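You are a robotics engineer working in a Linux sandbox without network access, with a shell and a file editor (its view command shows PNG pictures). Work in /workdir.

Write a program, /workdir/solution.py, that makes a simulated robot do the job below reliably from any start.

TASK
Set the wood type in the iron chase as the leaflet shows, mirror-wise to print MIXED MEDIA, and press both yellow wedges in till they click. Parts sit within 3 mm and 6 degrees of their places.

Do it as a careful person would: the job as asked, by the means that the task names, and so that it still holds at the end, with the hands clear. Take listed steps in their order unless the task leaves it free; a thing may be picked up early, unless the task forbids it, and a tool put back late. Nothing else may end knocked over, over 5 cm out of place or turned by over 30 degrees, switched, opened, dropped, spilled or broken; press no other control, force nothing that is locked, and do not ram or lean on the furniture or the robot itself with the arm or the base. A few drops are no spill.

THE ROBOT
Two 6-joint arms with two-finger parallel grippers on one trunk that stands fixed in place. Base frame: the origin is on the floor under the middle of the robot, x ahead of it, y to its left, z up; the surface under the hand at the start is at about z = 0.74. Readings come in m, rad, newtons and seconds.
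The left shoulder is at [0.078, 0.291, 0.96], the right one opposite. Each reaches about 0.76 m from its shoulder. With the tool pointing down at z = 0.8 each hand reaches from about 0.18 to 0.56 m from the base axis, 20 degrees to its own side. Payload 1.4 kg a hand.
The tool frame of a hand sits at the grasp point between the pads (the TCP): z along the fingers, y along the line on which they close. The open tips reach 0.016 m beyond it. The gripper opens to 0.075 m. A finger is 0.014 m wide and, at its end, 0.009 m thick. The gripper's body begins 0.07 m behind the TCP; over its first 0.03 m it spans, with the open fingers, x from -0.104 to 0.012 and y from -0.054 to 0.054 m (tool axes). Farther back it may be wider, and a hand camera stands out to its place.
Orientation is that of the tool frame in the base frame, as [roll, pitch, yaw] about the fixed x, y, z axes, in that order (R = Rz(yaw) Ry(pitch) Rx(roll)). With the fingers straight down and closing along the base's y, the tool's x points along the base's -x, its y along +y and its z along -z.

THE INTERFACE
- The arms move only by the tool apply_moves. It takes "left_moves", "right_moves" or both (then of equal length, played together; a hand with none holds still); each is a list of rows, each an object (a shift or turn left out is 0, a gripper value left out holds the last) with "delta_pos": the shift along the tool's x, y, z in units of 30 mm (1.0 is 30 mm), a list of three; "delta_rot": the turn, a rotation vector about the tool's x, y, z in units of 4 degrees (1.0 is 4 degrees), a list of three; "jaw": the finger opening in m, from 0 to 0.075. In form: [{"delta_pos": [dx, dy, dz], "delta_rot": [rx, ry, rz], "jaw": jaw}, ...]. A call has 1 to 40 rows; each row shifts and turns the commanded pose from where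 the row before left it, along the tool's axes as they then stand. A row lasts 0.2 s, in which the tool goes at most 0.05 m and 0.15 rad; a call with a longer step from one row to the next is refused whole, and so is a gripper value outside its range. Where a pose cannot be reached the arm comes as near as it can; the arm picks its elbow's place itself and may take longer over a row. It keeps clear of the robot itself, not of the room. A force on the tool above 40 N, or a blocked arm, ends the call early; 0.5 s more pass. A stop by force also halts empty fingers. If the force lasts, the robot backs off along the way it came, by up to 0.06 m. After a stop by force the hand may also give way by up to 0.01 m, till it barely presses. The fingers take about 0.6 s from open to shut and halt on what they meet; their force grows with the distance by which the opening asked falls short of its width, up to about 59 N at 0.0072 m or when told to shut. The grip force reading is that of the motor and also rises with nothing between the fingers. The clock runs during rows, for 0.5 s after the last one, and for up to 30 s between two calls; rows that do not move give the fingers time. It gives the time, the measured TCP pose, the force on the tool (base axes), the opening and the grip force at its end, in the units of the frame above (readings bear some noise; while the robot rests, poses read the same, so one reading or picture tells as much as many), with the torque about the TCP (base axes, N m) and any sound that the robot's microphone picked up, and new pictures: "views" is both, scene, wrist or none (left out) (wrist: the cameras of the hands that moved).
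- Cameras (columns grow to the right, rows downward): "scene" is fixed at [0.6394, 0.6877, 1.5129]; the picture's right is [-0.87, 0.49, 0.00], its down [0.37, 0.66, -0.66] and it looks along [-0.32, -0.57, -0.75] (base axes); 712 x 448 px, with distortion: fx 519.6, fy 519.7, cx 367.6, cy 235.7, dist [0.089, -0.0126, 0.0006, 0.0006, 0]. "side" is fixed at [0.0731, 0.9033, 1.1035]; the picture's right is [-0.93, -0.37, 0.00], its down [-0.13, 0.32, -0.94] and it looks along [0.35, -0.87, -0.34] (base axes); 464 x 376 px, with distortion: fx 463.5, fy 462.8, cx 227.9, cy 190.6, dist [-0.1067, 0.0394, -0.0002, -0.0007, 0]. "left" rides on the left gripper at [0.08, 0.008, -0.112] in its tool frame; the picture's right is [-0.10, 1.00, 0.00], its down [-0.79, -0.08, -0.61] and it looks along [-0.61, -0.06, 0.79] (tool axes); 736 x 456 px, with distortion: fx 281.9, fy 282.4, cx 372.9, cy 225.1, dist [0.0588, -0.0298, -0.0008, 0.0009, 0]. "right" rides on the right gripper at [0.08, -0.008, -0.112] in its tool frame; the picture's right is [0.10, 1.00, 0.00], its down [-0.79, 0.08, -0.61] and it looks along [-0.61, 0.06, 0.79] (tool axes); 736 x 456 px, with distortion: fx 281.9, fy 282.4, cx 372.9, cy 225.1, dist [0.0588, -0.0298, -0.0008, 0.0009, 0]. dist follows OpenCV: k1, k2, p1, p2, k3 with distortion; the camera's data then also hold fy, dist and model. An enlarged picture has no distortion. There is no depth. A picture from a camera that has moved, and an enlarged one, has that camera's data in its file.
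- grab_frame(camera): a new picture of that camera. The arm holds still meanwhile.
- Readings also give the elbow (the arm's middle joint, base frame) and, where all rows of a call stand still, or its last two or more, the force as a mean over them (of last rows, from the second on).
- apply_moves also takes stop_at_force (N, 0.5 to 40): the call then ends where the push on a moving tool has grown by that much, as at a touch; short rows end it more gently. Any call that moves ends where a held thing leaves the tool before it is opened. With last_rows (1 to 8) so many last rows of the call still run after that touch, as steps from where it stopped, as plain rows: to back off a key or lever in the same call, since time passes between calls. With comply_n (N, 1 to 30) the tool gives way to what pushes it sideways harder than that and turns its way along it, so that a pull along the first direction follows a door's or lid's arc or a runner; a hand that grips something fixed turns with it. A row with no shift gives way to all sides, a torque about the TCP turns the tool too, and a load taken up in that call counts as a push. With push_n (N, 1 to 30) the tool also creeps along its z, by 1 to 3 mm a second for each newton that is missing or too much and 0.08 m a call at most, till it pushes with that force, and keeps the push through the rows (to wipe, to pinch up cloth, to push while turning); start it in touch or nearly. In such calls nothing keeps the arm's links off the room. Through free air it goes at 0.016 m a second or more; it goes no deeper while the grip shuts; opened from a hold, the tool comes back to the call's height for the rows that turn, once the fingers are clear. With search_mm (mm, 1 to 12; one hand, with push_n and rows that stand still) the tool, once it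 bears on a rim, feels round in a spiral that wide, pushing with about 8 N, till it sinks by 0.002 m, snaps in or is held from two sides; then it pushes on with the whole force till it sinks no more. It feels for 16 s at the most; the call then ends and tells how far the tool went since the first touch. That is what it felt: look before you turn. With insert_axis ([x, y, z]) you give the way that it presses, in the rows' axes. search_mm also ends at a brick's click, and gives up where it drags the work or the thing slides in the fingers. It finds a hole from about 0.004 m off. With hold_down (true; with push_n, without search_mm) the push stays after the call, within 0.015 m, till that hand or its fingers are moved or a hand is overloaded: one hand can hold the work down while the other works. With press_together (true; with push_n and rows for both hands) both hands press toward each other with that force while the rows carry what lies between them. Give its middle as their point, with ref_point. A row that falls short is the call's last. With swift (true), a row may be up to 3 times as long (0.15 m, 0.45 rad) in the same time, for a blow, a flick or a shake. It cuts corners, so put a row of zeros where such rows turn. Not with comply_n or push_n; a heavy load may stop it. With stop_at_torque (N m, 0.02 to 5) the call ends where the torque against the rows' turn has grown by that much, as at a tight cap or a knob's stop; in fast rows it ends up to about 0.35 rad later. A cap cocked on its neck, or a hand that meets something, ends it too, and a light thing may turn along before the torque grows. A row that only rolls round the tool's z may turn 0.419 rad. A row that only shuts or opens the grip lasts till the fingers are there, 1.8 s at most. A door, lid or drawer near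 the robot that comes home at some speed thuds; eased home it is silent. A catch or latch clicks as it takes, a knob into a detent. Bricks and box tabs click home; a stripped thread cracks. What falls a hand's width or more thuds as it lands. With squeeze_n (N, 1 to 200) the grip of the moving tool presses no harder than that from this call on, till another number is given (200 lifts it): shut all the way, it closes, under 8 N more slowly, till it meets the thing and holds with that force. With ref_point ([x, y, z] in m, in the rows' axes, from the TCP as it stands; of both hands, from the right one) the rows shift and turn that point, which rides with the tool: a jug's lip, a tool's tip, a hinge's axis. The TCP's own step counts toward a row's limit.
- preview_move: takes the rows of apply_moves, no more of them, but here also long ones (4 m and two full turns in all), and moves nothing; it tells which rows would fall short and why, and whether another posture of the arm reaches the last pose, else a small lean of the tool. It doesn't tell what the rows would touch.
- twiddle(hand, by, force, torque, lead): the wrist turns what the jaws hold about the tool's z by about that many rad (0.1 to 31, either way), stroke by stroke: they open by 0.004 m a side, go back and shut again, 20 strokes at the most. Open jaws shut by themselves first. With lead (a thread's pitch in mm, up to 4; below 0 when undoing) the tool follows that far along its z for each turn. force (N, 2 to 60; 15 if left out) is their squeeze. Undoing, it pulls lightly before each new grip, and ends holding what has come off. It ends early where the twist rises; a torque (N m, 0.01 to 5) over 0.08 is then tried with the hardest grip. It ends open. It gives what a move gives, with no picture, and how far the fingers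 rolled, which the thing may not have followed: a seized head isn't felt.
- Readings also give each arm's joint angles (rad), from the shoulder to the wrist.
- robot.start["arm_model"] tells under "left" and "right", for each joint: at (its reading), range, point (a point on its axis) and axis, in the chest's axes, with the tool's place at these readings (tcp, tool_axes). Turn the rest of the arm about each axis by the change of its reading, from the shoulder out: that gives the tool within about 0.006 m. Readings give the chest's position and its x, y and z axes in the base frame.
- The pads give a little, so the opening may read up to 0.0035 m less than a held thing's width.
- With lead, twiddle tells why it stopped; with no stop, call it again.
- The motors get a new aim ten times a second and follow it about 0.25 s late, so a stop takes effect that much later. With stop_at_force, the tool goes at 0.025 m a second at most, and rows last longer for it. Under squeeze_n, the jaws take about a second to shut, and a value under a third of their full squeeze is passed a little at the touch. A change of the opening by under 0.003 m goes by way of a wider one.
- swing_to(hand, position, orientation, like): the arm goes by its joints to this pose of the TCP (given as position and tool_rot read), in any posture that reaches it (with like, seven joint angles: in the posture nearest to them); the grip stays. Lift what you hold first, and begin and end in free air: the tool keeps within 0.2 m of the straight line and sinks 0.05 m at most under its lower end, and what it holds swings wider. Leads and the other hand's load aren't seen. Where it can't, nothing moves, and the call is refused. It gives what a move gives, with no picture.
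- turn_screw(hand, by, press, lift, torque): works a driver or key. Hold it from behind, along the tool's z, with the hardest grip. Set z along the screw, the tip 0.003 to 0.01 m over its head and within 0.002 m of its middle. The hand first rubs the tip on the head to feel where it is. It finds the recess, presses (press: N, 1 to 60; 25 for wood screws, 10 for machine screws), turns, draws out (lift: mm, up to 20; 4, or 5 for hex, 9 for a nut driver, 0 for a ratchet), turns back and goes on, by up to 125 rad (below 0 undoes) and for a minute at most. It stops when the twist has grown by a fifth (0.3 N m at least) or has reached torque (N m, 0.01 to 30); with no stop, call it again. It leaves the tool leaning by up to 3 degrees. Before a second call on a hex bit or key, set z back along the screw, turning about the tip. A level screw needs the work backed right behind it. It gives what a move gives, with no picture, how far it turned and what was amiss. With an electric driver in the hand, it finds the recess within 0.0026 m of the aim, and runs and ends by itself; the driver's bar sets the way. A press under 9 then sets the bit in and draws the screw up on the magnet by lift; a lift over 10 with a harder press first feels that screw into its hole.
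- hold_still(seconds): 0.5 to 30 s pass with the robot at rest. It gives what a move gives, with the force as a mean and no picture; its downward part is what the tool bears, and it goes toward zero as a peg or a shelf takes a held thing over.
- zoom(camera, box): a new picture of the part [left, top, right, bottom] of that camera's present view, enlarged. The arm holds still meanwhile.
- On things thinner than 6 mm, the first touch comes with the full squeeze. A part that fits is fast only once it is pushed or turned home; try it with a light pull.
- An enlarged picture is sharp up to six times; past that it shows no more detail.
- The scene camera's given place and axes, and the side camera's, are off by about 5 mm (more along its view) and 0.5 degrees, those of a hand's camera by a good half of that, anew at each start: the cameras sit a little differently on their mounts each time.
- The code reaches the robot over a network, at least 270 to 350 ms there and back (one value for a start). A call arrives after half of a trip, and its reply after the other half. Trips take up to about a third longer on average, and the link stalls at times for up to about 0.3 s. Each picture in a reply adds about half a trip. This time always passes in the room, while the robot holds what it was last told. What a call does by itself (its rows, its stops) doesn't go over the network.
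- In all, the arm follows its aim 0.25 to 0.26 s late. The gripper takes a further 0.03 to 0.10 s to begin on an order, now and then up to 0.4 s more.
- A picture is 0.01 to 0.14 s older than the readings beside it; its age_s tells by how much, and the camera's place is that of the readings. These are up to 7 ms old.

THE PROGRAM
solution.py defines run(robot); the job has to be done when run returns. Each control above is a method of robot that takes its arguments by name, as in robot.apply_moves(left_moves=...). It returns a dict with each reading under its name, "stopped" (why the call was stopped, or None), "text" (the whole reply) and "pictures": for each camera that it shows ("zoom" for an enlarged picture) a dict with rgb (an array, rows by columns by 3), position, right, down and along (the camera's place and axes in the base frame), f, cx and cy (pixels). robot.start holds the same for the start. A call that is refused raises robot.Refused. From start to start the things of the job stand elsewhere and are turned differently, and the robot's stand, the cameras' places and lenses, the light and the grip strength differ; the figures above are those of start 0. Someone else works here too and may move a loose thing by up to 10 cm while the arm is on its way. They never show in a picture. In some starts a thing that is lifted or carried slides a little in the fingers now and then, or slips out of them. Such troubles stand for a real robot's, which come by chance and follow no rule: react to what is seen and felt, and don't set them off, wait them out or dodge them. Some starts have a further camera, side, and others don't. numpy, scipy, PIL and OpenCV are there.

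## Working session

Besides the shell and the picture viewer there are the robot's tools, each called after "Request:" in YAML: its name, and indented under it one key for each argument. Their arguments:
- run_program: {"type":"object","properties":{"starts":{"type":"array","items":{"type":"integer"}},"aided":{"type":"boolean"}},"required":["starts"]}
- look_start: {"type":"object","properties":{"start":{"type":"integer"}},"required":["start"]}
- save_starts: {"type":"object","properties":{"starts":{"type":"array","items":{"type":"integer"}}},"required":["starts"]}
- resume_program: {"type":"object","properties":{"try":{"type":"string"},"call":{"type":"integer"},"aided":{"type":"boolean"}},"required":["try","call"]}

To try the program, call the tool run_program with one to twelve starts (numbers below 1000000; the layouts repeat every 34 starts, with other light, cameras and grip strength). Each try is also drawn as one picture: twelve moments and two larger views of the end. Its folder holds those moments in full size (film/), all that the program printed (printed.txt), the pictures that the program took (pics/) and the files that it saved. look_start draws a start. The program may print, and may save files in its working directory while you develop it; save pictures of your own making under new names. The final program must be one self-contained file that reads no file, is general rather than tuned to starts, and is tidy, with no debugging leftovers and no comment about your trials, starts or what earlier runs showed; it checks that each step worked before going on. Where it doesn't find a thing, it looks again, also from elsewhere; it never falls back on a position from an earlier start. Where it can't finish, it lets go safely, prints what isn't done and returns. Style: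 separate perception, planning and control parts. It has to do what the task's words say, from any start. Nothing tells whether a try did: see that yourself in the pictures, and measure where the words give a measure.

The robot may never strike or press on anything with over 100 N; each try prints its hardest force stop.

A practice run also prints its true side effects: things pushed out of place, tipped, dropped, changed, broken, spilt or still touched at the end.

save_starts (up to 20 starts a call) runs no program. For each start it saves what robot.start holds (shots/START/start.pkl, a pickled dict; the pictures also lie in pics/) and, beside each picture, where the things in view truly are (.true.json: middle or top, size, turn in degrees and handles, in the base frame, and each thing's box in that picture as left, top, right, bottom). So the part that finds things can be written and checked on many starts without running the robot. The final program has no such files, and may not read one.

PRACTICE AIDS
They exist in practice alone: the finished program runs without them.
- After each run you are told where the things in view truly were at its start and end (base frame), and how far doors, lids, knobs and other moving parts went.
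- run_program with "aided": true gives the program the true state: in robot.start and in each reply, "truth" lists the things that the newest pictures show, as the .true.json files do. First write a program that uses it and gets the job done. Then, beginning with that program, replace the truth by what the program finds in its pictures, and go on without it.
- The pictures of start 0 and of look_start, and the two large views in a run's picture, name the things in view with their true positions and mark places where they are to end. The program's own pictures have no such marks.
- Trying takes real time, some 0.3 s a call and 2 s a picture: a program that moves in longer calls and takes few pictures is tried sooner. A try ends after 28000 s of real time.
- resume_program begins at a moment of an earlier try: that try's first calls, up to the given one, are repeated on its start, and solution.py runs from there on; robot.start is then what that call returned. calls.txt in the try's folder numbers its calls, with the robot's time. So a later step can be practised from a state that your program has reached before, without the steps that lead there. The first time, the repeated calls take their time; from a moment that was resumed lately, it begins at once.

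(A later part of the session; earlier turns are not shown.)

```bash
cd /workdir; cat src/a_geometry.py src/b_shapes.py src/c_edges.py
```

```text
"""Sets wood type in a chase, mirror-wise, and locks both rows with their wedges.

Lengths are in metres, angles in radians, poses are 4 x 4 matrices.  The frame of the chase and of
each part has its origin under the middle, x along the rows, y toward the top of the letters, z up.
"""
import copy
import itertools
from collections import Counter
from contextlib import suppress
from dataclasses import dataclass, field

import cv2
import numpy as np
from scipy.optimize import least_squares
from scipy.spatial.transform import Rotation

cv2.setNumThreads(1)

MM = 0.001
DEG = np.pi / 180
X, Y, Z = np.eye(3)


# ======================================================================================
# Geometry
# ======================================================================================

def rotation(vector):
    return cv2.Rodrigues(np.array(vector, float))[0]


def rotation_vector(matrix):
    return Rotation.from_matrix(matrix[:3, :3]).as_rotvec()


def pose(position=(0, 0, 0), matrix=None):
    result = np.eye(4)
    result[:3, 3] = position
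    if matrix is not None:
        result[:3, :3] = matrix
    return result


def shift(x=0.0, y=0.0, z=0.0):
    return pose((x, y, z))


def turn(axis, angle):
    return pose(matrix=rotation(axis * angle))


def inverse(frame):
    return pose(-frame[:3, :3].T @ frame[:3, 3], frame[:3, :3].T)


def apply(frame, points):
    return np.asarray(points) @ frame[:3, :3].T + frame[:3, 3]


def from_twist(twist):
    return pose(twist[:3], rotation(twist[3:]))


def to_twist(frame):
    return np.r_[frame[:3, 3], rotation_vector(frame)]


def heading(frame):
    return np.arctan2(frame[1, 0], frame[0, 0])


def lean(frame):
    return np.arccos(np.clip(frame[2, 2], -1, 1))


def wrap(angle, period=2 * np.pi):
    return (angle + period / 2) % period - period / 2


def unit(vectors):
    vectors = np.asarray(vectors, float)
    return vectors / np.maximum(np.linalg.norm(vectors, axis=-1, keepdims=True), 1e-12)


def distance(a, b):
    """Distance between the origins of two poses, seen from above."""
    return float(np.linalg.norm(a[:2, 3] - b[:2, 3]))


def mismatch(a, b):
    """How far two poses are apart, as the larger of the shift and of the turn's effect at a finger's length."""
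    change = to_twist(inverse(a) @ b)
    return max(np.linalg.norm(change[:3]), 0.06 * np.linalg.norm(change[3:]))


def levelled(frame):
    return pose(frame[:3, 3]) @ turn(Z, heading(frame))


def raised(frame, height):
    return shift(z=height) @ frame


def about(point, motion):
    """The motion carried out around a point instead of the origin."""
    return pose(point) @ motion @ pose(-np.asarray(point))


def box_distance(box, points):
    """Distance of points from a (pose, low corner, high corner) box; negative inside."""
    frame, low, high = box
    beyond = np.abs((points - frame[:3, 3]) @ frame[:3, :3] - (low + high) / 2) - (high - low) / 2
    return np.linalg.norm(np.maximum(beyond, 0), axis=-1) + np.minimum(beyond.max(-1), 0)


# ======================================================================================
# The things of the job
# ======================================================================================

ANY, BRIGHT, DARK = (0, 0, 0), (0.5, 0.3, 0.2), (-0.7, -0.3, 0)
WOOD, BROWN, RED, BLUE = (1.0, 0, -0.5), (1.3, -1.3, 0), (1, -0.5, 0), (-0.3, 0, 1)
YELLOW, IRON = (0.45, 0.35, -1.3), (0.9, -1.5, 0.9)
BODY_HEIGHT, RELIEF, STENCIL_CELL, STENCIL_SIZE = 21, 2, 0.25, 192


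class Outline:
    """Points along the edges of a solid, each with the normals of its two faces.

    colour is the way the colour falls from the solid to what lies behind it, crease_colour the way
    it falls from the first face to the second.  An edge with relief belongs to a raised figure.
    cargo lists boxes that ride on the solid and may hide its edges, and stencil maps a raised
    letter, which may hide them too.
    """

    def __init__(self):
        self.rows, self.cargo, self.stencil = [], [], None

    def add(self, start, end, first, second, colour, crease_colour=ANY, radius=0.0, relief=0.0,
            trust=1.0, crease_trust=0.4, step=2.0):
        """Adds one edge; its measures are in millimetres."""
        start, end = np.array(start, float), np.array(end, float)
        length = np.linalg.norm(end - start)
        margin = min(0.4 * length, 0.7 + radius)
        count = max(1, round((length - 2 * margin) / step))
        crease_trust *= 1 - unit(first) @ unit(second)
        for place in margin + (np.arange(count) + 0.5) / count * (length - 2 * margin):
            point = start + (end - start) * place / length
            self.rows.append([*point * MM, *(end - start) / length, *unit(first), *unit(second), *colour,
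                              *crease_colour, radius * MM, relief * MM, trust, crease_trust])

    def add_prism(self, profile, low, high, axes=np.eye(3), **look):
        """A convex profile, counter-clockwise in the first two axes, drawn out along the third."""
        corners = np.c_[profile, np.zeros(len(profile))] @ axes
        up = axes[2]
        normals = unit(np.cross(np.roll(corners, -1, 0) - corners, up))
        for i, (a, b) in enumerate(zip(corners, np.roll(corners, -1, 0))):
            self.add(a + high * up, b + high * up, up, normals[i], **look)
            self.add(a + low * up, b + low * up, -up, normals[i], **look)
            self.add(a + low * up, a + high * up, normals[i - 1], normals[i], **look)

    def add_figure(self, polygon, top, relief, colour, **look):
        """A raised figure; its polygon runs counter-clockwise, that of a hole clockwise."""
        corners = np.c_[polygon, np.full(len(polygon), top)]
        for a, b in zip(corners, np.roll(corners, -1, 0)):
            self.add(a, b, Z, np.cross(b - a, Z), colour, relief=relief, **look)

    def finish(self):
        table = np.array(self.rows)
        self.point, self.tangent, self.first, self.second, self.colour, self.crease_colour = \
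            np.split(table[:, :18], 6, axis=1)
        self.radius, self.relief, self.trust, self.crease_trust = table[:, 18:].T
        return self

    def carrying(self, boxes):
        loaded = copy.copy(self)
        loaded.cargo = boxes
        return loaded


def rectangle(width, depth, y=0.0):
    return [(width / 2, y - depth / 2), (width / 2, y + depth / 2),
            (-width / 2, y + depth / 2), (-width / 2, y - depth / 2)]


def with_mirror_image(half):
    """Completes a polygon from its half at x >= 0, given upward."""
    return half + [(-x, y) for x, y in reversed(half) if x]


def with_lower_half(half):
    """Completes a polygon from its half at y >= 0, given from right to left."""
    return half + [(x, -y) for x, y in reversed(half) if y]


def half_ellipse(x, width, height):
    return [(x - width * np.sin(angle), height * np.cos(angle)) for angle in np.linspace(0, np.pi, 9)]


@dataclass(eq=False)
class Kind:
    """A kind of part: its body's size, its edges, and the turn after which it looks the same."""
    name: str
    size: np.ndarray
    outline: Outline
    period: float

    def box(self, frame, margin=0.0):
        return frame, self.size * (-0.5, -0.5, 0) - margin, self.size * (0.5, 0.5, 1) + margin

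    def points(self):
        """Points on the top and the underside of its body."""
        along = np.linspace(-0.5, 0.5, 3 + int(self.size[0] / 0.03))
        return np.array(list(itertools.product(along, (-0.5, 0, 0.5), (0, 1)))) * self.size

    def rests(self):
        """Its poses over the origin when it stands upright, lies on a side or an end, or on its head."""
        turns = [np.eye(4), turn(Y, np.pi / 2), turn(X, np.pi / 2), turn(Y, np.pi)]
        if self.period > 4:
            turns += [turn(Y, -np.pi / 2), turn(X, -np.pi / 2)]
        return [shift(z=np.abs(way[2, :3]) @ self.size / 2) @ way @ shift(z=-self.size[2] / 2) for way in turns]


def flips_of(kind):
    return [turn(Z, angle) for angle in np.arange(0, 6, kind.period)]


def nearest_alike(kind, frame, other):
    """Of the poses in which a part looks as it does in the frame, the one most like the other pose."""
    return max((frame @ flip for flip in flips_of(kind)), key=lambda way: way[:3, 0] @ other[:3, 0])


def block(name, width, figure, period=360, ink=DARK):
    outline, letter = Outline(), ink is DARK
    outline.add_prism(rectangle(width, 40), 0, BODY_HEIGHT, colour=WOOD if letter else ANY, radius=1.2,
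                      trust=0.5, crease_trust=0.15)
    for polygon in figure:
        outline.add_figure(polygon, BODY_HEIGHT + RELIEF, RELIEF if letter else 0.2, ink, step=1.5)
    if letter:
        cells = [np.int32(np.array(polygon) / STENCIL_CELL + STENCIL_SIZE / 2) for polygon in figure]
        outline.stencil = cv2.fillPoly(np.zeros((STENCIL_SIZE,) * 2, np.uint8), cells, 1)
    return Kind(name, np.array([width, 40, BODY_HEIGHT]) * MM, outline.finish(), period * DEG)


def wedge():
    outline = Outline()
    outline.add_prism([(5.3, 0), (8, 7.2), (8, 21), (-8, 21), (-8, 7.2), (-5.3, 0)], -19, 19,
                      np.array([X, Z, -Y]), colour=YELLOW, crease_trust=0.6, step=1.5)
    return Kind("yellow wedge", np.array([16, 38, 21]) * MM, outline.finish(), np.pi)


def spacing_bar():
    outline = Outline()
    outline.add_prism(rectangle(186, 18), 0, 13, colour=BROWN, crease_colour=BRIGHT, radius=0.5, step=3)
    return Kind("spacing bar", np.array([186, 18, 13]) * MM, outline.finish(), np.pi)


def chase():
    outline = Outline()
    for (width, depth), facing, colour, trust in ((220, 131.1), 1, IRON, 0.6), ((188.85, 100.2), -1, BRIGHT, 0.3):
        corners = np.c_[rectangle(width, depth), np.full(4, 16)]
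        for a, b in zip(corners, np.roll(corners, -1, 0)):
            outline.add(a, b, Z, facing * np.cross(b - a, Z), colour, BRIGHT, trust=trust, crease_trust=1, step=4)
    outline.add_figure(rectangle(60, 11, -58.15), 17.3, 0.01, RED)
    return Kind("iron chase", np.array([220, 131.1, 16]) * MM, outline.finish(), 2 * np.pi)


LETTER_M = block("letter M", 36, [with_mirror_image(
    [(0, -13.15), (9.87, 3.85), (9.87, -17.56), (15.72, -17.56), (15.72, 17.56), (11.02, 17.56), (0, -1.36)])])
LETTER_X = block("letter X", 30, [with_mirror_image(
    [(0, -5.31), (8.22, -17.68), (10.78, -17.68), (13.04, -16.17), (13.04, -14.44), (3.5, 0),
     (13.04, 14.44), (13.04, 16.17), (10.78, 17.68), (8.22, 17.68), (0, 5.31)])], 180)
LETTER_D = block("letter D", 28, [[(11.76, -17.64), (11.76, 17.64)] + half_ellipse(0.54, 12.21, 17.64),
                                  ([(5.88, -11.82), (5.88, 11.82)] + half_ellipse(1.27, 6.98, 11.82))[::-1]])
LETTER_A = block("letter A", 33, [with_mirror_image(
    [(0, -9.68), (6.19, -9.68), (9.24, -17.61), (12.16, -17.61), (14.49, -16.52), (14.49, -15.08), (2.01, 17.61)]),
    [(0, 6.61), (3.95, -3.82), (-3.95, -3.82)]])
LETTER_E = block("letter E", 25, [with_lower_half(
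    [(10.21, 17.67), (-10.21, 17.67), (-10.21, 11.86), (4.31, 11.86), (4.31, 2.92), (-6.57, 2.92)])])
LETTER_I = block("letter I", 17, [rectangle(5.86, 35.28)], 180)
DIAMOND = block("red diamond", 34, [[(13.72, 0), (0, 17.31), (-13.72, 0), (0, -17.31)],
                                    [(5.54, 0), (0, -7.04), (-5.54, 0), (0, 7.04)]], 180, RED)
STAR = block("blue star", 31, [[(radius * np.cos(i * np.pi / 8), radius * np.sin(i * np.pi / 8))
                                for i, radius in enumerate((14.1, 6.6) * 8)]], 180, BLUE)
WEDGE, BAR, CHASE = wedge(), spacing_bar(), chase()

MAT_TOP, MAT_THICKNESS = 0.746, 6 * MM
BED_HALF, BED_FLOOR, RED_MARK = np.array([94.4, 50.1]) * MM, 5 * MM, shift(y=-58.15 * MM)
FAR_ROW = (LETTER_M, LETTER_I, LETTER_X, LETTER_E, LETTER_D, DIAMOND)
NEAR_ROW = (STAR, LETTER_M, LETTER_E, LETTER_D, LETTER_I, LETTER_A)
SMALL_KINDS = tuple(dict.fromkeys(FAR_ROW + NEAR_ROW + (WEDGE,)))


@dataclass(eq=False)
class Place:
    """Where a part belongs in the chase when all is pushed up into the far right corner."""
    kind: Kind
    frame: np.ndarray
    row: str


def row_places(kinds, row, far_side):
    end, places = BED_HALF[0], []
    for kind in kinds:
        width, depth, _ = kind.size
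        places.append(Place(kind, shift(end - width / 2, far_side - depth / 2, BED_FLOOR), row))
        end -= width
    return places


def leaflet_order():
    """The far row, the bar, the near row, then the wedges; each row fills from its right end."""
    far = row_places(FAR_ROW + (WEDGE,), "far", BED_HALF[1])
    bar = row_places((BAR,), "middle", BED_HALF[1] - 40 * MM)
    near = row_places(NEAR_ROW + (WEDGE,), "near", BED_HALF[1] - 58 * MM)
    return far[:-1] + bar + near[:-1] + far[-1:] + near[-1:]


PLACES = leaflet_order()
BAR_PLACE = next(place for place in PLACES if place.kind is BAR)
NEEDED = Counter(place.kind for place in PLACES)


def chase_boxes(frame):
    """The chase's floor and its four walls."""
    (x, y), (outer_x, outer_y, top) = BED_HALF, CHASE.size * (0.5, 0.5, 1)
    corners = [((-x, -y, 0), (x, y, BED_FLOOR)),
               ((x, -outer_y, 0), (outer_x, outer_y, top)), ((-outer_x, -outer_y, 0), (-x, outer_y, top)),
               ((-x, y, 0), (x, outer_y, top)), ((-x, -outer_y, 0), (x, -y, top))]
    return [(frame, np.array(low), np.array(high)) for low, high in corners]


# ======================================================================================
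# The hand
# ======================================================================================

SIDES = {"left": 1, "right": -1}
FINGERTIP = np.array([0.8, 0, 15.6]) * MM
WIDEST = 0.075
FAR_POINTS = 33


def nominal_mount(side):
    sign = SIDES[side]
    axes = np.array([[-0.098 * sign, 0.9952, 0], [-0.7878, -0.0773 * sign, -0.6112],
                     [-0.6083, -0.0598 * sign, 0.7913]]).T
    return pose((0.08, 0.008 * sign, -0.1112), Rotation.from_matrix(axes).as_matrix())


def on_finger(points, gap, sign):
    """Tool coordinates of points that are given in millimetres from one finger's pad."""
    return (np.array(points) * MM + (0, gap / 2, 0)) * (1, sign, 1)


def finger_outline(gap):
    outline, black = Outline(), (-0.3, -0.45, -0.25)
    outer = [(6.75, 2.06, 15.7), (6.9, 6.9, -12.23), (7.21, 18.14, -40)]
    inner = [(6.12, -0.12, 15.53), (-4.38, -0.26, 15.47), (-17.71, -0.3, 0), (-40.11, 1.24, -25)]
    for sign, (line, facing) in itertools.product((1, -1), ((outer, Y), (inner, -Y))):
        corners = on_finger(line, gap, sign) / MM
        for a, b in zip(corners, corners[1:]):
            outline.add(a, b, X, sign * facing, black, relief=0.001, step=1)
    return outline.finish()


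def hand_hulls(gap):
    """Corners of convex pieces that together fill the fingers and the gripper's body."""
    tip = [(x, y, 15.6) for x in (6.5, -4.4) for y in (0, 2.1)]
    middle = [(x, y, -12.2) for x in (7, -28.5) for y in (0, 7)]
    knee = [(x, y, -40) for x in (7.3, -56) for y in (0, 18.2)]
    root = [(x, y, -70) for x in (9, -92) for y in (0, 27)]
    pieces = [on_finger(piece, gap, sign) for sign in (1, -1)
              for piece in (tip + middle, middle + knee, knee + root)]
    return pieces + [np.array(list(itertools.product((12, -104), (-54, 54), (-70, -100)))) * MM]


def hand_points(gap):
    """Points spread over the outside of the fingers, the gripper's body and the camera."""
    finger = []
    for z in (15.6, 12.5, 9.5, 6.5, 3, -3, -12, -25, -40, -55):
        back, thickness = -4.4 - 0.88 * (15.6 - z), np.interp(-z, (-15.6, 12.2, 40, 70), (4, 8.5, 18.1, 27))
        finger += [(6.7, 0, z), (6.7, thickness, z), (back, 0, z), (back, thickness / 2, z)]
    body = list(itertools.product((12, -27, -65, -104), (-54, -18, 18, 54), (-70,)))
    body += list(itertools.product((12, -104), (-54, 54), (-100,))) + [(-75, 0, -190), (-75, 0, -140)]
    camera = list(itertools.product((60, 85, 110), (-30, 0, 30), (-95,))) + [(39, -20, -85), (39, 20, -85)]
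    return np.vstack([on_finger(finger, gap, 1), on_finger(finger, gap, -1), np.array(body + camera) * MM])


# ======================================================================================
# Perception: fitting the edges of a known shape to a picture
# ======================================================================================

class Picture:
    """A picture with its lens, the camera's pose, and a mask of what the hand hides."""

    def __init__(self, data):
        self.rgb = cv2.GaussianBlur(np.asarray(data["rgb"], np.float32), (0, 0), 0.7)
        self.focal = np.array([data["f"], data.get("fy", data["f"])], float)
        self.centre = np.array([data["cx"], data["cy"]], float)
        self.dist = np.array(data.get("dist", np.zeros(5)), float)
        axes = np.array([data["right"], data["down"], data["along"]], float).T
        self.camera = pose(data["position"], Rotation.from_matrix(axes).as_matrix())
        self.hidden = np.zeros(self.rgb.shape[:2], np.uint8)
        self.slopes = {}

    def project(self, points):
        local = (points - self.camera[:3, 3]) @ self.camera[:3, :3]
        flat = local[..., :2] / np.maximum(local[..., 2:], 1e-3)
        if self.dist.any():
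            k1, k2, p1, p2, k3 = self.dist
            x, y = flat[..., 0], flat[..., 1]
            r2 = np.minimum(x * x + y * y, 2.6)
            radial = 1 + r2 * (k1 + r2 * (k2 + r2 * k3))
            flat = np.stack([x * radial + 2 * p1 * x * y + p2 * (r2 + 2 * x * x),
                             y * radial + 2 * p2 * x * y + p1 * (r2 + 2 * y * y)], -1)
        return flat * self.focal + self.centre

    def point_at(self, pixel, height):
        """Where the ray through a pixel meets a level plane."""
        lens = np.array([[self.focal[0], 0, self.centre[0]], [0, self.focal[1], self.centre[1]], [0, 0, 1]])
        flat = cv2.undistortPoints(np.array([[pixel]], float), lens, self.dist)[0, 0]
        ray = self.camera[:3, :3] @ np.r_[flat, 1]
        return self.camera[:3, 3] + ray * (height - self.camera[2, 3]) / min(ray[2], -1e-3)

    def detail(self, point):
        """Pixels to a millimetre at a point."""
        return self.focal[0] * MM / max((point - self.camera[:3, 3]) @ self.camera[:3, 2], 0.02)

    def hide(self, hulls, margin=2):
        for corners in hulls:
            pixels = np.clip(self.project(corners), -4000, 4000).round().astype(np.int32)
            cv2.fillConvexPoly(self.hidden, cv2.convexHull(pixels), 1)
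        self.hidden = cv2.dilate(self.hidden, np.ones((2 * margin + 1,) * 2, np.uint8))

    def shows(self, pixels, border=3):
        height, width = self.hidden.shape
        u, v = pixels[..., 0], pixels[..., 1]
        inside = (u >= border) & (u < width - 1 - border) & (v >= border) & (v < height - 1 - border)
        rows = np.clip(v + 0.5, 0, height - 1).astype(int)
        columns = np.clip(u + 0.5, 0, width - 1).astype(int)
        return inside & (self.hidden[rows, columns] == 0)

    def sample(self, pixels):
        pixels = pixels.astype(np.float32)
        return cv2.remap(self.rgb, pixels[..., 0], pixels[..., 1], cv2.INTER_LINEAR,
                         borderMode=cv2.BORDER_REPLICATE)

    def colour_falls(self, shrink):
        """How the colours fall to the right and downward in the shrunk picture, for their brightness."""
        if shrink not in self.slopes:
            small = cv2.GaussianBlur(self.rgb, (0, 0), 1.1 * shrink)[::shrink, ::shrink]
            falls = np.dstack([cv2.Sobel(small, -1, 1, 0, ksize=1), cv2.Sobel(small, -1, 0, 1, ksize=1)])
            weight = (1.0 - self.hidden[::shrink, ::shrink]) / (small.mean(-1) + 25)
            self.slopes[shrink] = (-falls * weight[..., None]).astype(np.float32)
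        return self.slopes[shrink]


@dataclass
class Edges:
    """The edge points of a shape that a camera can see, and their share of all that face it."""
    index: np.ndarray
    point: np.ndarray
    pixel: np.ndarray
    across: np.ndarray
    colour: np.ndarray
    trust: np.ndarray
    share: float


def behind_boxes(points, eye, boxes):
    """Which points are hidden from the eye by one of the (pose, low corner, high corner) boxes."""
    hidden = np.zeros(len(points), bool)
    for frame, low, high in boxes:
        into = inverse(frame)
        start, ray = apply(into, points), (eye - points) @ into[:3, :3].T + 1e-12
        near, far = (low - start) / ray, (high - start) / ray
        enter, leave = np.minimum(near, far).max(1), np.maximum(near, far).min(1)
        hidden |= (leave > np.maximum(enter, 0)) & (enter < 1)
    return hidden


def behind_letter(outline, ray, beyond):
    """Which edge points on top of a block have no wood in sight beside them, on the eye's side or beyond."""
    run = ray[:, :2] / np.maximum(ray[:, 2:], 0.1) * np.where(beyond, -RELIEF, RELIEF)[:, None]
    spots = outline.point[:, :2] / MM + 0.6 * outline.second[:, :2] + np.multiply.outer((0.6, 1.2), run)
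    columns, rows = np.clip(spots / STENCIL_CELL + STENCIL_SIZE / 2, 0, STENCIL_SIZE - 1).astype(int).T
    return outline.stencil[rows, columns].any(1) & (outline.first[:, 2] > 0.9) & (ray[:, 2] > 0)


def visible_edges(picture, outline, frame, blockers=()):
    """The edges of an outline at the given pose that neither the hand nor one of the boxes hides."""
    eye = picture.camera[:3, 3]
    ray = unit(apply(inverse(frame), eye) - outline.point)
    first, second = (ray * outline.first).sum(1), (ray * outline.second).sum(1)
    raised = outline.relief > 0
    crease = (first > 0) & (second > 0) & ~raised
    seen = np.where(crease, np.minimum(first, second) > 0.12, np.maximum(first, second) > 0)
    seen = np.where(raised, first > 0.15, seen)
    if outline.stencil is not None:
        seen &= ~behind_letter(outline, ray, raised & (second <= 0))
    sharpness = (outline.first * outline.second).sum(1, keepdims=True)
    leaving = np.where(first[:, None] > 0, outline.second - sharpness * outline.first,
                       outline.first - sharpness * outline.second)
    side = unit(np.cross(outline.tangent, ray))
    side *= np.sign((side * leaving).sum(1, keepdims=True))
    between = outline.first + outline.second
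    point = outline.point + outline.radius[:, None] * (np.where(crease[:, None], unit(between), side) - between)
    point = point - (outline.relief * (second > 0))[:, None] * outline.first
    placed = apply(frame, point)
    pixel = picture.project(placed)
    trust = np.where(crease, outline.crease_trust, outline.trust)
    whole = trust[seen].sum()
    seen &= picture.shows(pixel)
    cargo = [(frame @ place, low, high) for place, low, high in outline.cargo]
    seen[seen] = ~behind_boxes(placed[seen], eye, [*blockers, *cargo])
    point, pixel, placed = point[seen], pixel[seen], placed[seen]
    along = unit(picture.project(placed + 0.2 * MM * outline.tangent[seen] @ frame[:3, :3].T) - pixel)
    across = along[:, ::-1] * (1, -1)
    outside = picture.project(placed + 0.2 * MM * side[seen] @ frame[:3, :3].T) - pixel
    across *= np.sign((across * outside).sum(1, keepdims=True))
    colour = np.where(crease[:, None], outline.crease_colour, outline.colour)[seen]
    return Edges(np.flatnonzero(seen), point, pixel, across, colour, trust[seen], trust[seen].sum() / max(whole, 1))


def edge_strength(fall, level, colour):
    """How well a fall of colour across an edge suits the expected one; no colour means any change."""
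    expected = (fall * colour).sum(-1)
    anything = 0.6 * np.sqrt((fall * fall).mean(-1))
    return np.where(np.abs(colour).sum(-1) > 0, expected, anything) / (level + 25)


def find_edges(picture, edges, reach):
    """Looks across each edge point for the real edge: its offset in pixels and its strength, 0 to 1."""
    half = int(np.ceil(2 * reach)) + 2
    steps = np.arange(-half, half + 1.0)
    line = edges.pixel[:, None] + steps[:, None] * edges.across[:, None]
    along = edges.across[:, None, ::-1] * (1, -1)
    profile = (picture.sample(line - along) + picture.sample(line) + picture.sample(line + along)) / 3
    level = (profile[:, :-2] + profile[:, 2:]).mean(-1) / 2
    fall = profile[:, :-2] - profile[:, 2:]
    steps = steps[1:-1]
    raw = edge_strength(fall, 75.0, edges.colour[:, None])
    strength = np.maximum(raw, 0) * 100 / (level + 25)
    strength = strength / (strength + 0.12)
    peak = (raw[:, 1:-1] >= raw[:, :-2]) & (raw[:, 1:-1] > raw[:, 2:]) & picture.shows(line[:, 2:-2], 0)
    merit = peak * strength[:, 1:-1] ** 2 * np.exp(-0.5 * (steps[1:-1] / reach) ** 2)
    best, rows = merit.argmax(1) + 1, np.arange(len(merit))
    before, here, after = raw[rows, best - 1], raw[rows, best], raw[rows, best + 1]
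    fraction = np.clip(0.5 * (after - before) / np.maximum(2 * here - before - after, 1e-9), -0.5, 0.5)
    return steps[best] + fraction, strength[rows, best] * (merit.max(1) > 0)


def edge_slopes(picture, edges, frame):
    """Pixels by which each edge point moves across itself for each part of a twist of the shape."""
    placed = apply(frame, edges.point)
    gradient = np.stack([((picture.project(placed + 1e-5 * axis) - edges.pixel) * edges.across).sum(1) / 1e-5
                         for axis in (X, Y, Z)], 1) @ frame[:3, :3]
    return np.c_[gradient, np.cross(edges.point, gradient)]


def stiffness(shifts, angles):
    """Information matrix of a pose that is known within these millimetres and degrees."""
    spread = np.r_[np.broadcast_to(shifts, 3) * MM, np.broadcast_to(angles, 3) * DEG]
    return np.diag(spread ** -2.0)


@dataclass
class Fit:
    """A fitted pose, how well the visible edges agree with it (0 to 1), and what share of them is visible."""
    frame: np.ndarray
    score: float = 0.0
    share: float = 0.0
    covariance: np.ndarray = field(default_factory=lambda: np.eye(6))

    def spread(self):
        """The largest uncertainty of the place, in metres."""
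        return float(np.sqrt(np.linalg.eigvalsh(self.covariance[:3, :3])[-1]))


def fit_outline(picture, outline, start, prior, belief, blockers=(), reaches=(5, 4, 3, 3, 2, 2, 1.5, 1.2, 1.2)):
    """Moves an outline from start onto its edges; belief says how firmly it is tied to the prior pose."""
    frame, information = start, belief
    for reach in reaches:
        edges = visible_edges(picture, outline, frame, blockers)
        if len(edges.point) < 12:
            return Fit(start)
        offset, strength = find_edges(picture, edges, reach)
        slopes = edge_slopes(picture, edges, frame)
        base = edges.trust * strength ** 2 / (0.8 * reach) ** 2
        away, twist = to_twist(inverse(prior) @ frame), np.zeros(6)
        for width in (1.5 * reach, reach, 0.6 * reach, 0.5 * reach):
            weight = base / (1 + ((offset - slopes @ twist) / width) ** 2) ** 2
            information = slopes.T @ (weight[:, None] * slopes) + belief
            twist = np.linalg.solve(information, slopes.T @ (weight * offset) - belief @ away)
        frame = frame @ from_twist(twist)
    agreement = np.minimum(strength / 0.6, 1) * np.exp(-0.5 * ((offset - slopes @ twist) / 0.8) ** 2)
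    return Fit(frame, float(np.average(agreement, weights=edges.trust)), edges.share, np.linalg.inv(information))
```

```bash
cd /workdir; cat src/d_search.py src/e_world.py
```

```text
# ======================================================================================
# Perception: searching a picture
# ======================================================================================

CELL = 2.5 * MM
MAP_CORNER, MAP_SHAPE = np.array([0.10, -0.72]), (304, 576)
MAP_POINTS = MAP_CORNER + CELL * np.moveaxis(np.indices(MAP_SHAPE), 0, -1)
CLOSE_FIT, WIDE_FIT = (3, 2, 2, 1.5, 1.2, 1.2), (7, 5, 4, 3, 3, 2, 2, 1.5, 1.2, 1.2)


def overhead(picture, height):
    """The colours of a level plane on the map's grid, and the cells that the picture shows."""
    points = np.dstack([MAP_POINTS, np.full(MAP_SHAPE, height)])
    pixels = picture.project(points)
    steep = unit(picture.camera[:3, 3] - points)[..., 2] > 0.35
    return picture.sample(pixels), picture.shows(pixels) & steep


def peaks(response, spacing, least):
    """Cells where the response is highest within the spacing, the strongest first."""
    size = int(spacing / CELL) * 2 + 1
    cells = np.argwhere((response >= cv2.dilate(response, np.ones((size, size)))) & (response > least))
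    return sorted(map(tuple, cells), key=lambda cell: -response[cell])


def lumps(picture, region):
    """Points of the region where the colours are as busy as on a small part, the busiest first."""
    colours, seen = overhead(picture, MAT_TOP + 20 * MM)
    if not (seen & region).any():
        return []
    red, green, blue = np.moveaxis(colours, -1, 0)
    busy = np.max([np.abs(channel - cv2.GaussianBlur(channel, (0, 0), 4 * MM / CELL))
                   for channel in (red, 1.5 * blue - 0.75 * red, 1.5 * (green - blue))], 0)
    total, weight = (cv2.GaussianBlur((image * seen).astype(np.float32), (0, 0), 12 * MM / CELL) for image in (busy, 1))
    response = total / (weight + 0.05) / (np.median(colours[seen]) + 20) * (seen & region)
    return [np.r_[MAP_POINTS[cell], MAT_TOP + 20 * MM] for cell in peaks(response.astype(np.float32), 16 * MM, 0.11)]


def strips(picture, region, length, width, height):
    """Poses of the three most marked reddish strips of this size in the region."""
    colours, seen = overhead(picture, MAT_TOP + height)
    redness = ((colours[..., 0] - colours[..., 1]) / (colours.sum(-1) + 30) * seen).astype(np.float32)
    side, across = max(MAP_SHAPE), round((width + 8 * MM) / CELL)
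    best, best_angle = np.zeros(MAP_SHAPE, np.float32), np.zeros(MAP_SHAPE)
    for angle in range(0, 180, 5):
        spin = cv2.getRotationMatrix2D((MAP_SHAPE[1] / 2, MAP_SHAPE[0] / 2), angle, 1)
        spin[1, 2] += (side - MAP_SHAPE[0]) / 2
        turned = cv2.blur(cv2.warpAffine(redness, spin, (side, side)), (3, int(width / CELL) - 1))
        ridge = turned - np.maximum(np.roll(turned, across, 0), np.roll(turned, -across, 0))
        ridge = cv2.blur(np.sqrt(np.maximum(ridge - 0.02, 0)), (int(length / CELL), 1))
        ridge = cv2.warpAffine(ridge, spin, MAP_SHAPE[::-1], flags=cv2.WARP_INVERSE_MAP | cv2.INTER_LINEAR)
        best_angle[ridge > best] = 90 - angle
        best = np.maximum(best, ridge)
    return [shift(*MAP_POINTS[cell], MAT_TOP) @ turn(Z, best_angle[cell] * DEG)
            for cell in peaks((best * region).astype(np.float32), 0.04, 0.15)[:3]]


def slide(picture, outline, frame, radius, blockers=(), heights=(0.0,), points=60):
    """The shift of an outline, level within the radius, that suits the picture best, and how well."""
    edges = visible_edges(picture, outline, frame, blockers)
    if edges.share < 0.2:
        return 0.0, frame
    shrink = max(1, round(1.2 * picture.detail(frame[:3, 3])))
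    falls, some = picture.colour_falls(shrink), slice(None, None, max(1, len(edges.trust) // points))
    steps = np.linspace(-radius, radius, 2 * int(radius / (1.4 * MM)) + 1)
    shifts = np.stack(np.meshgrid(steps, steps, heights), -1).reshape(-1, 3)
    placed, pixel = apply(frame, edges.point[some]), edges.pixel[some, None]
    slopes = (picture.project(placed[:, None] + MM * np.eye(3)) - pixel) / MM
    columns, rows = np.moveaxis(((pixel + shifts @ slopes) / shrink + 0.5).astype(int), -1, 0)
    cells = np.clip(rows, 0, falls.shape[0] - 1) * falls.shape[1] + np.clip(columns, 0, falls.shape[1] - 1)
    plain = ~edges.colour[some].any(1)
    colour = np.where(plain[:, None], 0.2, edges.colour[some])
    weights = (edges.across[some, :, None] * colour[:, None]).reshape(-1, 6, 1).astype(np.float32)
    strength = (falls.reshape(-1, 6).take(cells, 0) @ weights)[..., 0]
    strength[plain] = np.abs(strength[plain])
    total = edges.trust[some] @ (strength / (np.abs(strength) + 0.12)) / edges.trust[some].sum()
    return float(total.max()), pose(shifts[total.argmax()]) @ frame


def is_yellow(colours):
    _, green, blue = colours.T
    return green - blue > 0.35 * (green + blue + 20)


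def top_colours(picture, kind, frame):
    """Colours at the visible points of the inner part of that face of a part which points up."""
    points = np.array(list(itertools.product(np.linspace(-0.3, 0.3, 5), repeat=3)))
    up = np.abs(frame[2, :3]).argmax()
    points[:, up] = 0.5 * np.sign(frame[2, up])
    pixels = picture.project(apply(frame, (points + (0, 0, 0.5)) * kind.size))
    return picture.sample(pixels[None])[0][picture.shows(pixels)]


def fit_kind(picture, kind, frame, belief, blockers=(), reaches=WIDE_FIT):
    """Fits a kind's outline.  Since any block could lend the edges, a wedge must also be yellow on
    top, and a fallen block plain and not yellow."""
    fit = fit_outline(picture, kind.outline, frame, frame, belief, blockers, reaches)
    if kind is WEDGE or fit.frame[2, 2] < 0.3:
        colours = top_colours(picture, kind, fit.frame)
        if len(colours) < 20:
            fit.score = 0.0
        elif kind is WEDGE:
            fit.score *= is_yellow(colours).mean() > 0.5
        else:
            fit.score *= colours[:, 0].std() < 0.2 * colours[:, 0].mean() and is_yellow(colours).mean() < 0.5
    return fit


def best_fit(picture, guesses, radius, belief, blockers=(), keep=3):
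    """The best of several (kind, pose) guesses: all are slid into place, the most promising are fitted."""
    slid = sorted(((*slide(picture, kind.outline, frame, radius, blockers), kind) for kind, frame in guesses),
                  key=lambda entry: -entry[0])
    fits = [(kind, fit_kind(picture, kind, frame, belief, blockers)) for _, frame, kind in slid[:keep]]
    return max(fits, key=lambda entry: entry[1].score, default=(None, Fit(np.eye(4))))


def refit(picture, kind, frame, radius, belief, blockers=(), swing=0.0):
    """Finds a thing again near where it was, turned by up to the swing."""
    turns = np.arange(-(swing // (5 * DEG)), swing // (5 * DEG) + 1) * 5 * DEG
    guesses = [(kind, pose(frame[:3, 3], rotation(Z * angle) @ frame[:3, :3])) for angle in turns]
    return best_fit(picture, guesses, radius, belief, blockers, keep=2)[1]


def refit_long(picture, outline, frame, radius, belief, blockers=()):
    """Finds a long thing again: first by its long edges, then lengthwise by the few edges across it."""
    def merit(moved):
        edges = visible_edges(picture, outline, moved, blockers)
        if len(edges.index) == 0:
            return 0.0
        reach = max(1.0, 0.5 * picture.detail(moved[:3, 3]))
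        offset, strength = find_edges(picture, edges, reach)
        crosswise = np.abs(outline.tangent[edges.index, 0]) < 0.5
        return (edges.trust * (strength * np.exp(-0.5 * (offset / reach) ** 2) - 0.15))[crosswise].sum()

    _, slid = slide(picture, outline, frame, radius, blockers, np.linspace(-0.6, 0.6, 7) * radius, 150)
    fit = max((fit_outline(picture, outline, start, frame, belief, blockers, WIDE_FIT) for start in (frame, slid)),
              key=lambda fit: fit.score)
    level = fit.frame @ shift(-(inverse(frame) @ fit.frame)[0, 3])
    along = max(np.arange(-1.5 * radius, 1.5 * radius, MM), key=lambda x: merit(level @ shift(x)) - abs(x) / 0.03)
    return max(fit_outline(picture, outline, level @ shift(along), frame, belief, blockers, CLOSE_FIT), fit,
               key=lambda fit: fit.score)


def try_leaning(picture, kind, fit, blockers=()):
    """Fits a part once more from several leans, since it may rest on an edge."""
    top = shift(z=kind.size[2])
    for axis in (X, -X, Y, -Y):
        start = pose(apply(fit.frame, top[:3, 3]), rotation(axis * 12 * DEG) @ fit.frame[:3, :3]) @ inverse(top)
        other = fit_kind(picture, kind, start, stiffness(6, 8), blockers)
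        fit = other if other.score > fit.score else fit
    return fit


def guesses_at(picture, point, kind, rests, floors):
    """Poses of a kind, resting in these ways at these heights, in which its top appears where the point does."""
    for rest, floor in itertools.product(rests, floors):
        top = picture.point_at(picture.project(point), floor + np.abs(rest[2, :3]) @ kind.size)
        for angle in np.arange(0, (kind.period if abs(rest[2, 2]) > 0.9 else 2 * np.pi) - 0.01, 15 * DEG):
            yield kind, shift(*top[:2], floor) @ turn(Z, angle) @ rest


def identify(picture, point, kinds, floors, blockers=()):
    """Which of the kinds is near the point, and how: a wedge in any way, a block only upright."""
    around = point + np.c_[np.reshape(np.indices((7, 7)).T - 3, (-1, 2)) * 3 * MM, np.full(49, -5 * MM)]
    yellow = is_yellow(picture.sample(picture.project(around)[None])[0]).mean() > 0.15
    guesses = [guess for kind in kinds if (kind is WEDGE) == yellow
               for guess in guesses_at(picture, point, kind, kind.rests()[:4 if yellow else 1], floors)]
    kind, fit = best_fit(picture, guesses, 14 * MM, stiffness(6, 6), blockers, keep=3 + len(floors) + 2 * yellow)
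    return kind, try_leaning(picture, kind, fit, blockers) if 0.45 < fit.score < 0.8 else fit


def evidence(picture, kind, fit):
    """A fit's score, which counts for less if it rests on a block's body alone, with the figure turned away."""
    facing = unit(picture.camera[:3, 3] - apply(fit.frame, kind.size * Z)) @ fit.frame[:3, 2]
    return fit.score - 0.1 * (kind is not WEDGE and facing < 0.2)


def identify_fallen(picture, point, kind, floors, blockers=()):
    """How a block of this kind lies near the point if it has fallen over: first its box, then its figure's side."""
    guesses = list(guesses_at(picture, point, kind, kind.rests()[1:4], floors))
    box = best_fit(picture, guesses, 16 * MM, stiffness(5, 5), blockers, keep=8)[1]
    halves = [about(kind.size * (0, 0, 0.5), turn(axis, np.pi)) for axis in (X, Y, Z)]
    fits = [fit_kind(picture, kind, box.frame @ half, stiffness(4, 4), blockers) for half in halves if box.score > 0.5]
    return max([box] + fits, key=lambda fit: evidence(picture, kind, fit))


def squared_up(hold, kind):
    """A part's pose in the tool's frame once the pads have centred it and turned it square to them."""
    middle, across = kind.size * (0, 0, 0.5), hold[:3, np.abs(hold[1, :3]).argmax()]
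    skew = np.cross(across * np.sign(across[1]), Y)
    squaring = rotation(unit(skew) * np.arcsin(np.linalg.norm(skew)))
    return pose(apply(hold, middle) * (1, 0, 1), squaring @ hold[:3, :3]) @ pose(-middle)


def fit_held(picture, kind, tool, hold, blockers=()):
    """Fits a part between the pads, where it can only have slid along them or rolled between them."""
    across = np.abs(hold[1, :3]) > 0.7
    belief = stiffness(np.where(across, 1, 4), np.where(across, 1.5 if kind is BAR else 5, 1.5))
    best = unmoved = fit_kind(picture, kind, tool @ hold, belief, blockers)
    for roll, drop in itertools.product((0, -8, 8), (0, 5)):
        if best.score < 0.75:
            start = tool @ about(FINGERTIP - 4 * MM * Z, turn(Y, roll * DEG)) @ shift(z=drop * MM) @ hold
            fit = refit(picture, kind, start, 6 * MM, belief, blockers)
            if fit.score > best.score and mismatch(fit.frame, tool @ hold) < 16 * MM:
                best = fit
    return best if best.score > max(unmoved.score + 0.1, 0.7) else unmoved


def find_chase(picture, region):
    marks = strips(picture, region, 0.06, 0.011, 0.017)
    guesses = [(CHASE, mark @ turn(Z, angle * DEG) @ inverse(RED_MARK))
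               for mark in marks for angle in (-4, 0, 4, 176, 180, 184)]
    return best_fit(picture, guesses, 14 * MM, stiffness(20, 4))[1]


def find_bar(picture, region, blockers=()):
    guesses = [(BAR, strip @ shift(along) @ turn(Z, angle * DEG))
               for strip in strips(picture, region, 0.186, 0.018, 0.010)
               for along in (-0.025, 0, 0.025) for angle in (-2, 0, 2)]
    return best_fit(picture, guesses, 14 * MM, stiffness(6, (5, 3, 5)), blockers)[1]


def find_mount(data, side, gap):
    """Where the camera sits on the hand, from the fingers' edges in its picture."""
    picture = Picture(data)
    picture.camera = nominal_mount(side)
    fit = fit_outline(picture, finger_outline(gap), np.eye(4), np.eye(4), stiffness(2.7, 0.3), reaches=WIDE_FIT)
    return Fit(inverse(fit.frame) @ picture.camera, fit.score)


# ======================================================================================
# Perception: the table and what lies on it
# ======================================================================================

EVERYWHERE = np.ones(MAP_SHAPE, bool)
LEAFLET_SLOPE, SURE = 58 * DEG, 0.72


def share_of_views(views, test):
    """For each cell of the map, the share of the views showing it in which its colour passes the test."""
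    passed = sum((test(*np.moveaxis(colours, -1, 0)) & seen).astype(float) for colours, seen in views)
    return passed / np.maximum(sum(seen.astype(float) for _, seen in views), 1)


class Table:
    """The mat, with its x axis toward the leaflet, and the leaflet's leaning stand as a box."""

    def __init__(self, pictures):
        views = [overhead(picture, MAT_TOP) for picture in pictures]
        self.green = share_of_views(views, lambda r, g, b: (g > 1.1 * r + 3) & (g > b))
        mask = cv2.morphologyEx((self.green > 0.4).astype(np.uint8), cv2.MORPH_OPEN, np.ones((5, 5)))
        _, labels, stats, _ = cv2.connectedComponentsWithStats(cv2.dilate(mask, np.ones((15, 15))))
        cells = MAP_POINTS[(labels == 1 + stats[1:, cv2.CC_STAT_AREA].argmax()) & (mask > 0)]
        middle, size, angle = cv2.minAreaRect(cells.astype(np.float32))
        self.mat = shift(*middle, MAT_TOP) @ turn(Z, wrap(angle * DEG, np.pi / 2))
        self.half = np.sort(size) / 2
        ahead, aside = np.moveaxis((MAP_POINTS - middle) @ self.mat[:2, :2], -1, 0)
        white = share_of_views(views, lambda r, g, b: (b > 0.76 * r) & (r > 130) & (g < 1.1 * r)) > 0.4
        white = cv2.morphologyEx(white.astype(np.uint8), cv2.MORPH_OPEN, np.ones((5, 5))) > 0
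        white &= (np.abs(ahead - self.half[0] - 0.04) < 0.06) & (np.abs(aside) < self.half[1])
        foot, left, right = self.half[0], self.half[1], -self.half[1]
        if white.sum() > 200:
            foot = np.percentile(ahead[white], 2)
            right, left = np.percentile(aside[white & (ahead < foot + 0.03)], (0.5, 99.5)) + (-0.02, 0.02)
        self.stand = (self.mat @ shift(foot) @ turn(Y, -LEAFLET_SLOPE),
                      np.array([-0.02, right, -0.3]), np.array([0.34, left, 0]))
        behind = (ahead > foot + 5 * MM) & (aside > right - 0.06) & (aside < left + 0.06)
        self.region = (np.abs(ahead) < self.half[0] + 0.11) & (np.abs(aside) < self.half[1] + 0.11) & ~behind

    def inset(self, points):
        """How far points lie inside the mat's edge."""
        return (self.half - np.abs(apply(inverse(self.mat), points)[..., :2])).min(-1)


@dataclass(eq=False)
class Part:
    """A part, where it was last seen and how well, the place that it has taken, and grips that failed on it."""
    kind: Kind
    frame: np.ndarray
    quality: float = 0.0
    place: Place = None
    failed_grips: list = field(default_factory=list)

    def middle(self):
        return apply(self.frame, self.kind.size * (0, 0, 0.5))

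    def box(self, margin=0.0):
        return self.kind.box(self.frame, margin)

    def stance(self):
        """The frame under the part that is turned as the part is, but for quarter turns that bring z up."""
        up = np.abs(self.frame[2, :3]).argmax()
        z_axis = np.eye(3)[up] * np.sign(self.frame[2, up])
        y_axis = X if up == 1 else Y
        way = pose(matrix=np.c_[np.cross(y_axis, z_axis), y_axis, z_axis])
        size = np.abs(way[:3, :3]).T @ self.kind.size
        return shift(z=self.kind.size[2] / 2) @ way @ shift(z=-size[2] / 2), size

    def has_fallen(self):
        return self.stance()[0][2, 2] < 0.5


def view_quality(picture, point):
    """Pixels to a millimetre on a level face at the point, in the direction where they are fewest."""
    return picture.detail(point) * max(unit(picture.camera[:3, 3] - point)[2], 0)


class World:
    """All that is known about the things on the table."""

    def __init__(self, table, chase):
        self.table, self.chase, self.parts = table, chase, []

    # ---- what is where ----

    def missing(self):
        return NEEDED - Counter(part.kind for part in self.parts)

    def holder(self, place):
        return next((part for part in self.parts if part.place is place), None)

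    def loose(self):
        return [part for part in self.parts if part.place is None]

    def forget(self, part):
        self.parts = [other for other in self.parts if other is not part]

    def beside_chase(self, point):
        """How far a point is from the chase, seen from above; negative over it."""
        return (np.abs(apply(inverse(self.chase), point)[:2]) - CHASE.size[:2] / 2).max()

    def inside(self):
        return [part for part in self.parts if self.beside_chase(part.middle()) < 0]

    def floors(self, point):
        """The heights at which a part near the point may rest."""
        if self.beside_chase(point) > 10 * MM:
            return [MAT_TOP - MM]
        return self.chase[2, 3] + np.array([BED_FLOOR, CHASE.size[2], 28 * MM])

    def offset(self, part, place):
        return inverse(self.chase @ place.frame) @ part.frame

    def is_seated(self, part, place, highest=6 * MM):
        """Whether a part is down in the chase, so near the place that its neighbours will push it home."""
        off = self.offset(part, place)
        underside = apply(off, np.c_[rectangle(*part.kind.size[:2]), np.zeros(4)])
        return (part.kind is place.kind and underside[:, 2].max() < highest + (part.kind is WEDGE) * 2 * MM
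                and -9 * MM < off[0, 3] < 5 * MM and abs(off[1, 3]) < (30 if part.kind is BAR else 6) * MM
                and off[2, 2] > 0.9 and abs(wrap(heading(off), part.kind.period)) < 9 * DEG)

    def neighbour(self, place, step):
        """The part that is set one place before (-1) or after (1) this one in its row, or None."""
        row = [None] + [other for other in PLACES if other.row == place.row] + [None]
        beside = row[row.index(place) + step]
        return beside and self.holder(beside)

    def lag(self, place):
        """By how much the row before a place falls short of being closed up."""
        before = self.neighbour(place, -1)
        return max(-self.offset(before, before.place)[0, 3], 0.0) if before else 0.0

    def bar_gap(self, bar):
        """The widest gap between the bar and where it lies when it bears on a closed-up far row."""
        return -apply(self.offset(bar, bar.place), [(-0.09, 0, 0), (0.09, 0, 0)])[:, 1].min()

    def blockers(self, but=None):
        """Boxes that may hide a part's edges from a camera; those of the bar are lost where type touches it."""
        walls = [(frame, low + 0.7 * MM, high - 0.7 * MM) for frame, low, high in chase_boxes(self.chase)[1:]]
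        margin = 1.5 * MM if but and but.kind is BAR else -0.7 * MM
        return walls + [part.box(margin) for part in self.parts if part is not but]

    def obstacles(self, but=None):
        """Boxes that the hand has to keep clear of; set type counts as deeper, so that no finger rubs along it."""
        return chase_boxes(self.chase) + [
            part.box(np.array([0, 3 * MM, 0]) if part.place and part.kind is not BAR else 0.0)
            for part in self.parts if part is not but]

    # ---- learning from pictures ----

    def fit_chase(self, picture, held=None, radius=12 * MM):
        into, inside = inverse(self.chase), [part for part in self.inside() if part is not held]
        outline = CHASE.outline.carrying([part.kind.box(into @ part.frame, 0.5 * MM) for part in inside])
        blockers = [part.box(0.5 * MM) for part in self.parts if part not in inside]
        fit = refit_long(picture, outline, self.chase, radius, stiffness(5, 1.2), blockers)
        if fit.score < SURE:
            guess = find_chase(picture, self.table.region).frame
            fit = max(fit, refit_long(picture, outline, guess, radius, stiffness(5, 1.2), blockers),
                      key=lambda fit: fit.score)
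        return fit

    def track_chase(self, picture, held=None):
        """Corrects the chase's pose, and with it that of the parts inside; False if it is not seen."""
        fit = self.fit_chase(picture, held)
        change = to_twist(inverse(self.chase) @ fit.frame)
        near = np.linalg.norm(change[:3]) < 10 * MM and np.linalg.norm(change[3:]) < 3 * DEG
        if fit.score < (0.6 if near else SURE) or fit.share < (0.1 if near else 0.3):
            return False
        for part in self.inside():
            if part is not held:
                part.frame = fit.frame @ inverse(self.chase) @ part.frame
        self.chase = fit.frame
        return True

    def measure(self, picture, part):
        """Fits a part afresh near its known pose."""
        blockers = self.blockers(part)
        if part.kind is BAR:
            belief = stiffness((6, 4, 2), (0.7, 1.5, 3)) if part.place else stiffness((12, 6, 4), (2, 2, 4))
            start = levelled(part.frame) if lean(part.frame) < 6 * DEG else part.frame
            return refit_long(picture, BAR.outline, start, (5 if part.place else 14) * MM, belief, blockers)
        if part.place:
            fit = refit(picture, part.kind, part.frame, 6 * MM, stiffness(3, 3), blockers)
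            if fit.score > SURE:
                return fit
        fit = refit(picture, part.kind, part.frame, 16 * MM, stiffness(6, 4), blockers, swing=6 * DEG)
        return try_leaning(picture, part.kind, fit, blockers) if 0.4 < fit.score < 0.8 else fit

    def review(self, picture, parts):
        """Measures those of the parts that are in view and lists the ones seen.

        A loose part that is missed is forgotten at once, a set one when it is missed again.
        """
        seen = []
        for part in list(parts):
            quality = view_quality(picture, part.middle())
            share = visible_edges(picture, part.kind.outline, part.frame, self.blockers(part)).share
            if quality < min(0.8 * part.quality, 0.9) or share < 0.35:
                continue
            fit = self.measure(picture, part)
            if fit.score > 0.62 and fit.share > 0.3:
                if quality > 0.7 * part.quality or distance(fit.frame, part.frame) > 8 * MM:
                    part.frame, part.quality = fit.frame, quality
                seen.append(part)
            elif quality > 0.7 and share > 0.6:
                if not part.place or not part.quality:
                    self.forget(part)
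                part.quality = 0.0
        return seen

    def review_type(self, picture):
        """Settles, by a picture in which the chase has been tracked, which parts are in their places."""
        for part in self.review(picture, self.inside()[::-1]):
            part.place = next((place for place in PLACES
                               if self.is_seated(part, place) and self.holder(place) in (None, part)), None)
        for place in PLACES:
            if place.kind in self.missing() and not self.holder(place):
                part = Part(place.kind, self.chase @ place.frame, place=place)
                fit = self.measure(picture, part)
                if self.is_seated(Part(place.kind, fit.frame), place) and self.admit(picture, place.kind, fit, 0.35):
                    self.parts[-1].place = place

    def observe(self, picture):
        """Takes in all that a picture from close by shows."""
        if visible_edges(picture, CHASE.outline, self.chase).share > 0.2 and self.track_chase(picture):
            self.review_type(picture)
        inside = self.inside()
        self.review(picture, [part for part in self.parts if part not in inside])
        self.scan(picture)

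    def recognise(self, picture, part):
        """Tries all kinds and turns on a loose part; False if it has turned out to be of another kind."""
        if part.kind is BAR or part.place:
            return True
        known, blockers, point = self.measure(picture, part), self.blockers(part), part.middle() + 10 * MM * Z
        options = [identify(picture, point, SMALL_KINDS, self.floors(point), blockers)]
        if part.has_fallen() and part.kind is not WEDGE:
            options.append((part.kind, identify_fallen(picture, point, part.kind, self.floors(point), blockers)))
        kind, fit = max(options, key=lambda option: evidence(picture, *option))
        better = evidence(picture, kind, fit) > evidence(picture, part.kind, known) + 0.02
        if better and fit.score > SURE and fit.share > 0.5:
            if kind is not part.kind:
                self.forget(part)
                self.admit(picture, kind, fit)
                return False
            part.frame = nearest_alike(kind, fit.frame, part.frame)
        return True

    def scan(self, picture):
        """Looks for the missing parts wherever the picture shows something that is not yet known."""
        if BAR in self.missing():
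            self.admit(picture, BAR, find_bar(picture, self.table.region, self.blockers()))
        for point in lumps(picture, self.table.region):
            wanted = [kind for kind in self.missing() if kind is not BAR]
            if wanted and self.is_new(point) and view_quality(picture, point) > 0.45:
                self.admit(picture, *identify(picture, point, wanted, self.floors(point), self.blockers()))

    def scan_fallen(self, picture):
        """Looks likewise for missing blocks that have fallen over."""
        for point in lumps(picture, self.table.region):
            wanted = [kind for kind in self.missing() if kind not in (BAR, WEDGE)]
            if wanted and self.is_new(point) and view_quality(picture, point) > 1.0:
                fits = [identify_fallen(picture, point, kind, self.floors(point), self.blockers()) for kind in wanted]
                self.admit(picture, *max(zip(wanted, fits), key=lambda entry: entry[1].score))

    def is_new(self, point):
        return all(box_distance(part.box(), point - 10 * MM * Z) > 8 * MM for part in self.loose())

    def admit(self, picture, kind, fit, least_share=0.55):
        """Adds a well-fitted part if there is room for it; says whether it did."""
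        if fit.score < SURE or fit.share < least_share:
            return False
        part = Part(kind, fit.frame, view_quality(picture, fit.frame[:3, 3]))
        free = all(box_distance(other.box(), part.middle()) > 0 for other in self.parts)
        if free:
            self.parts.append(part)
        return free
```

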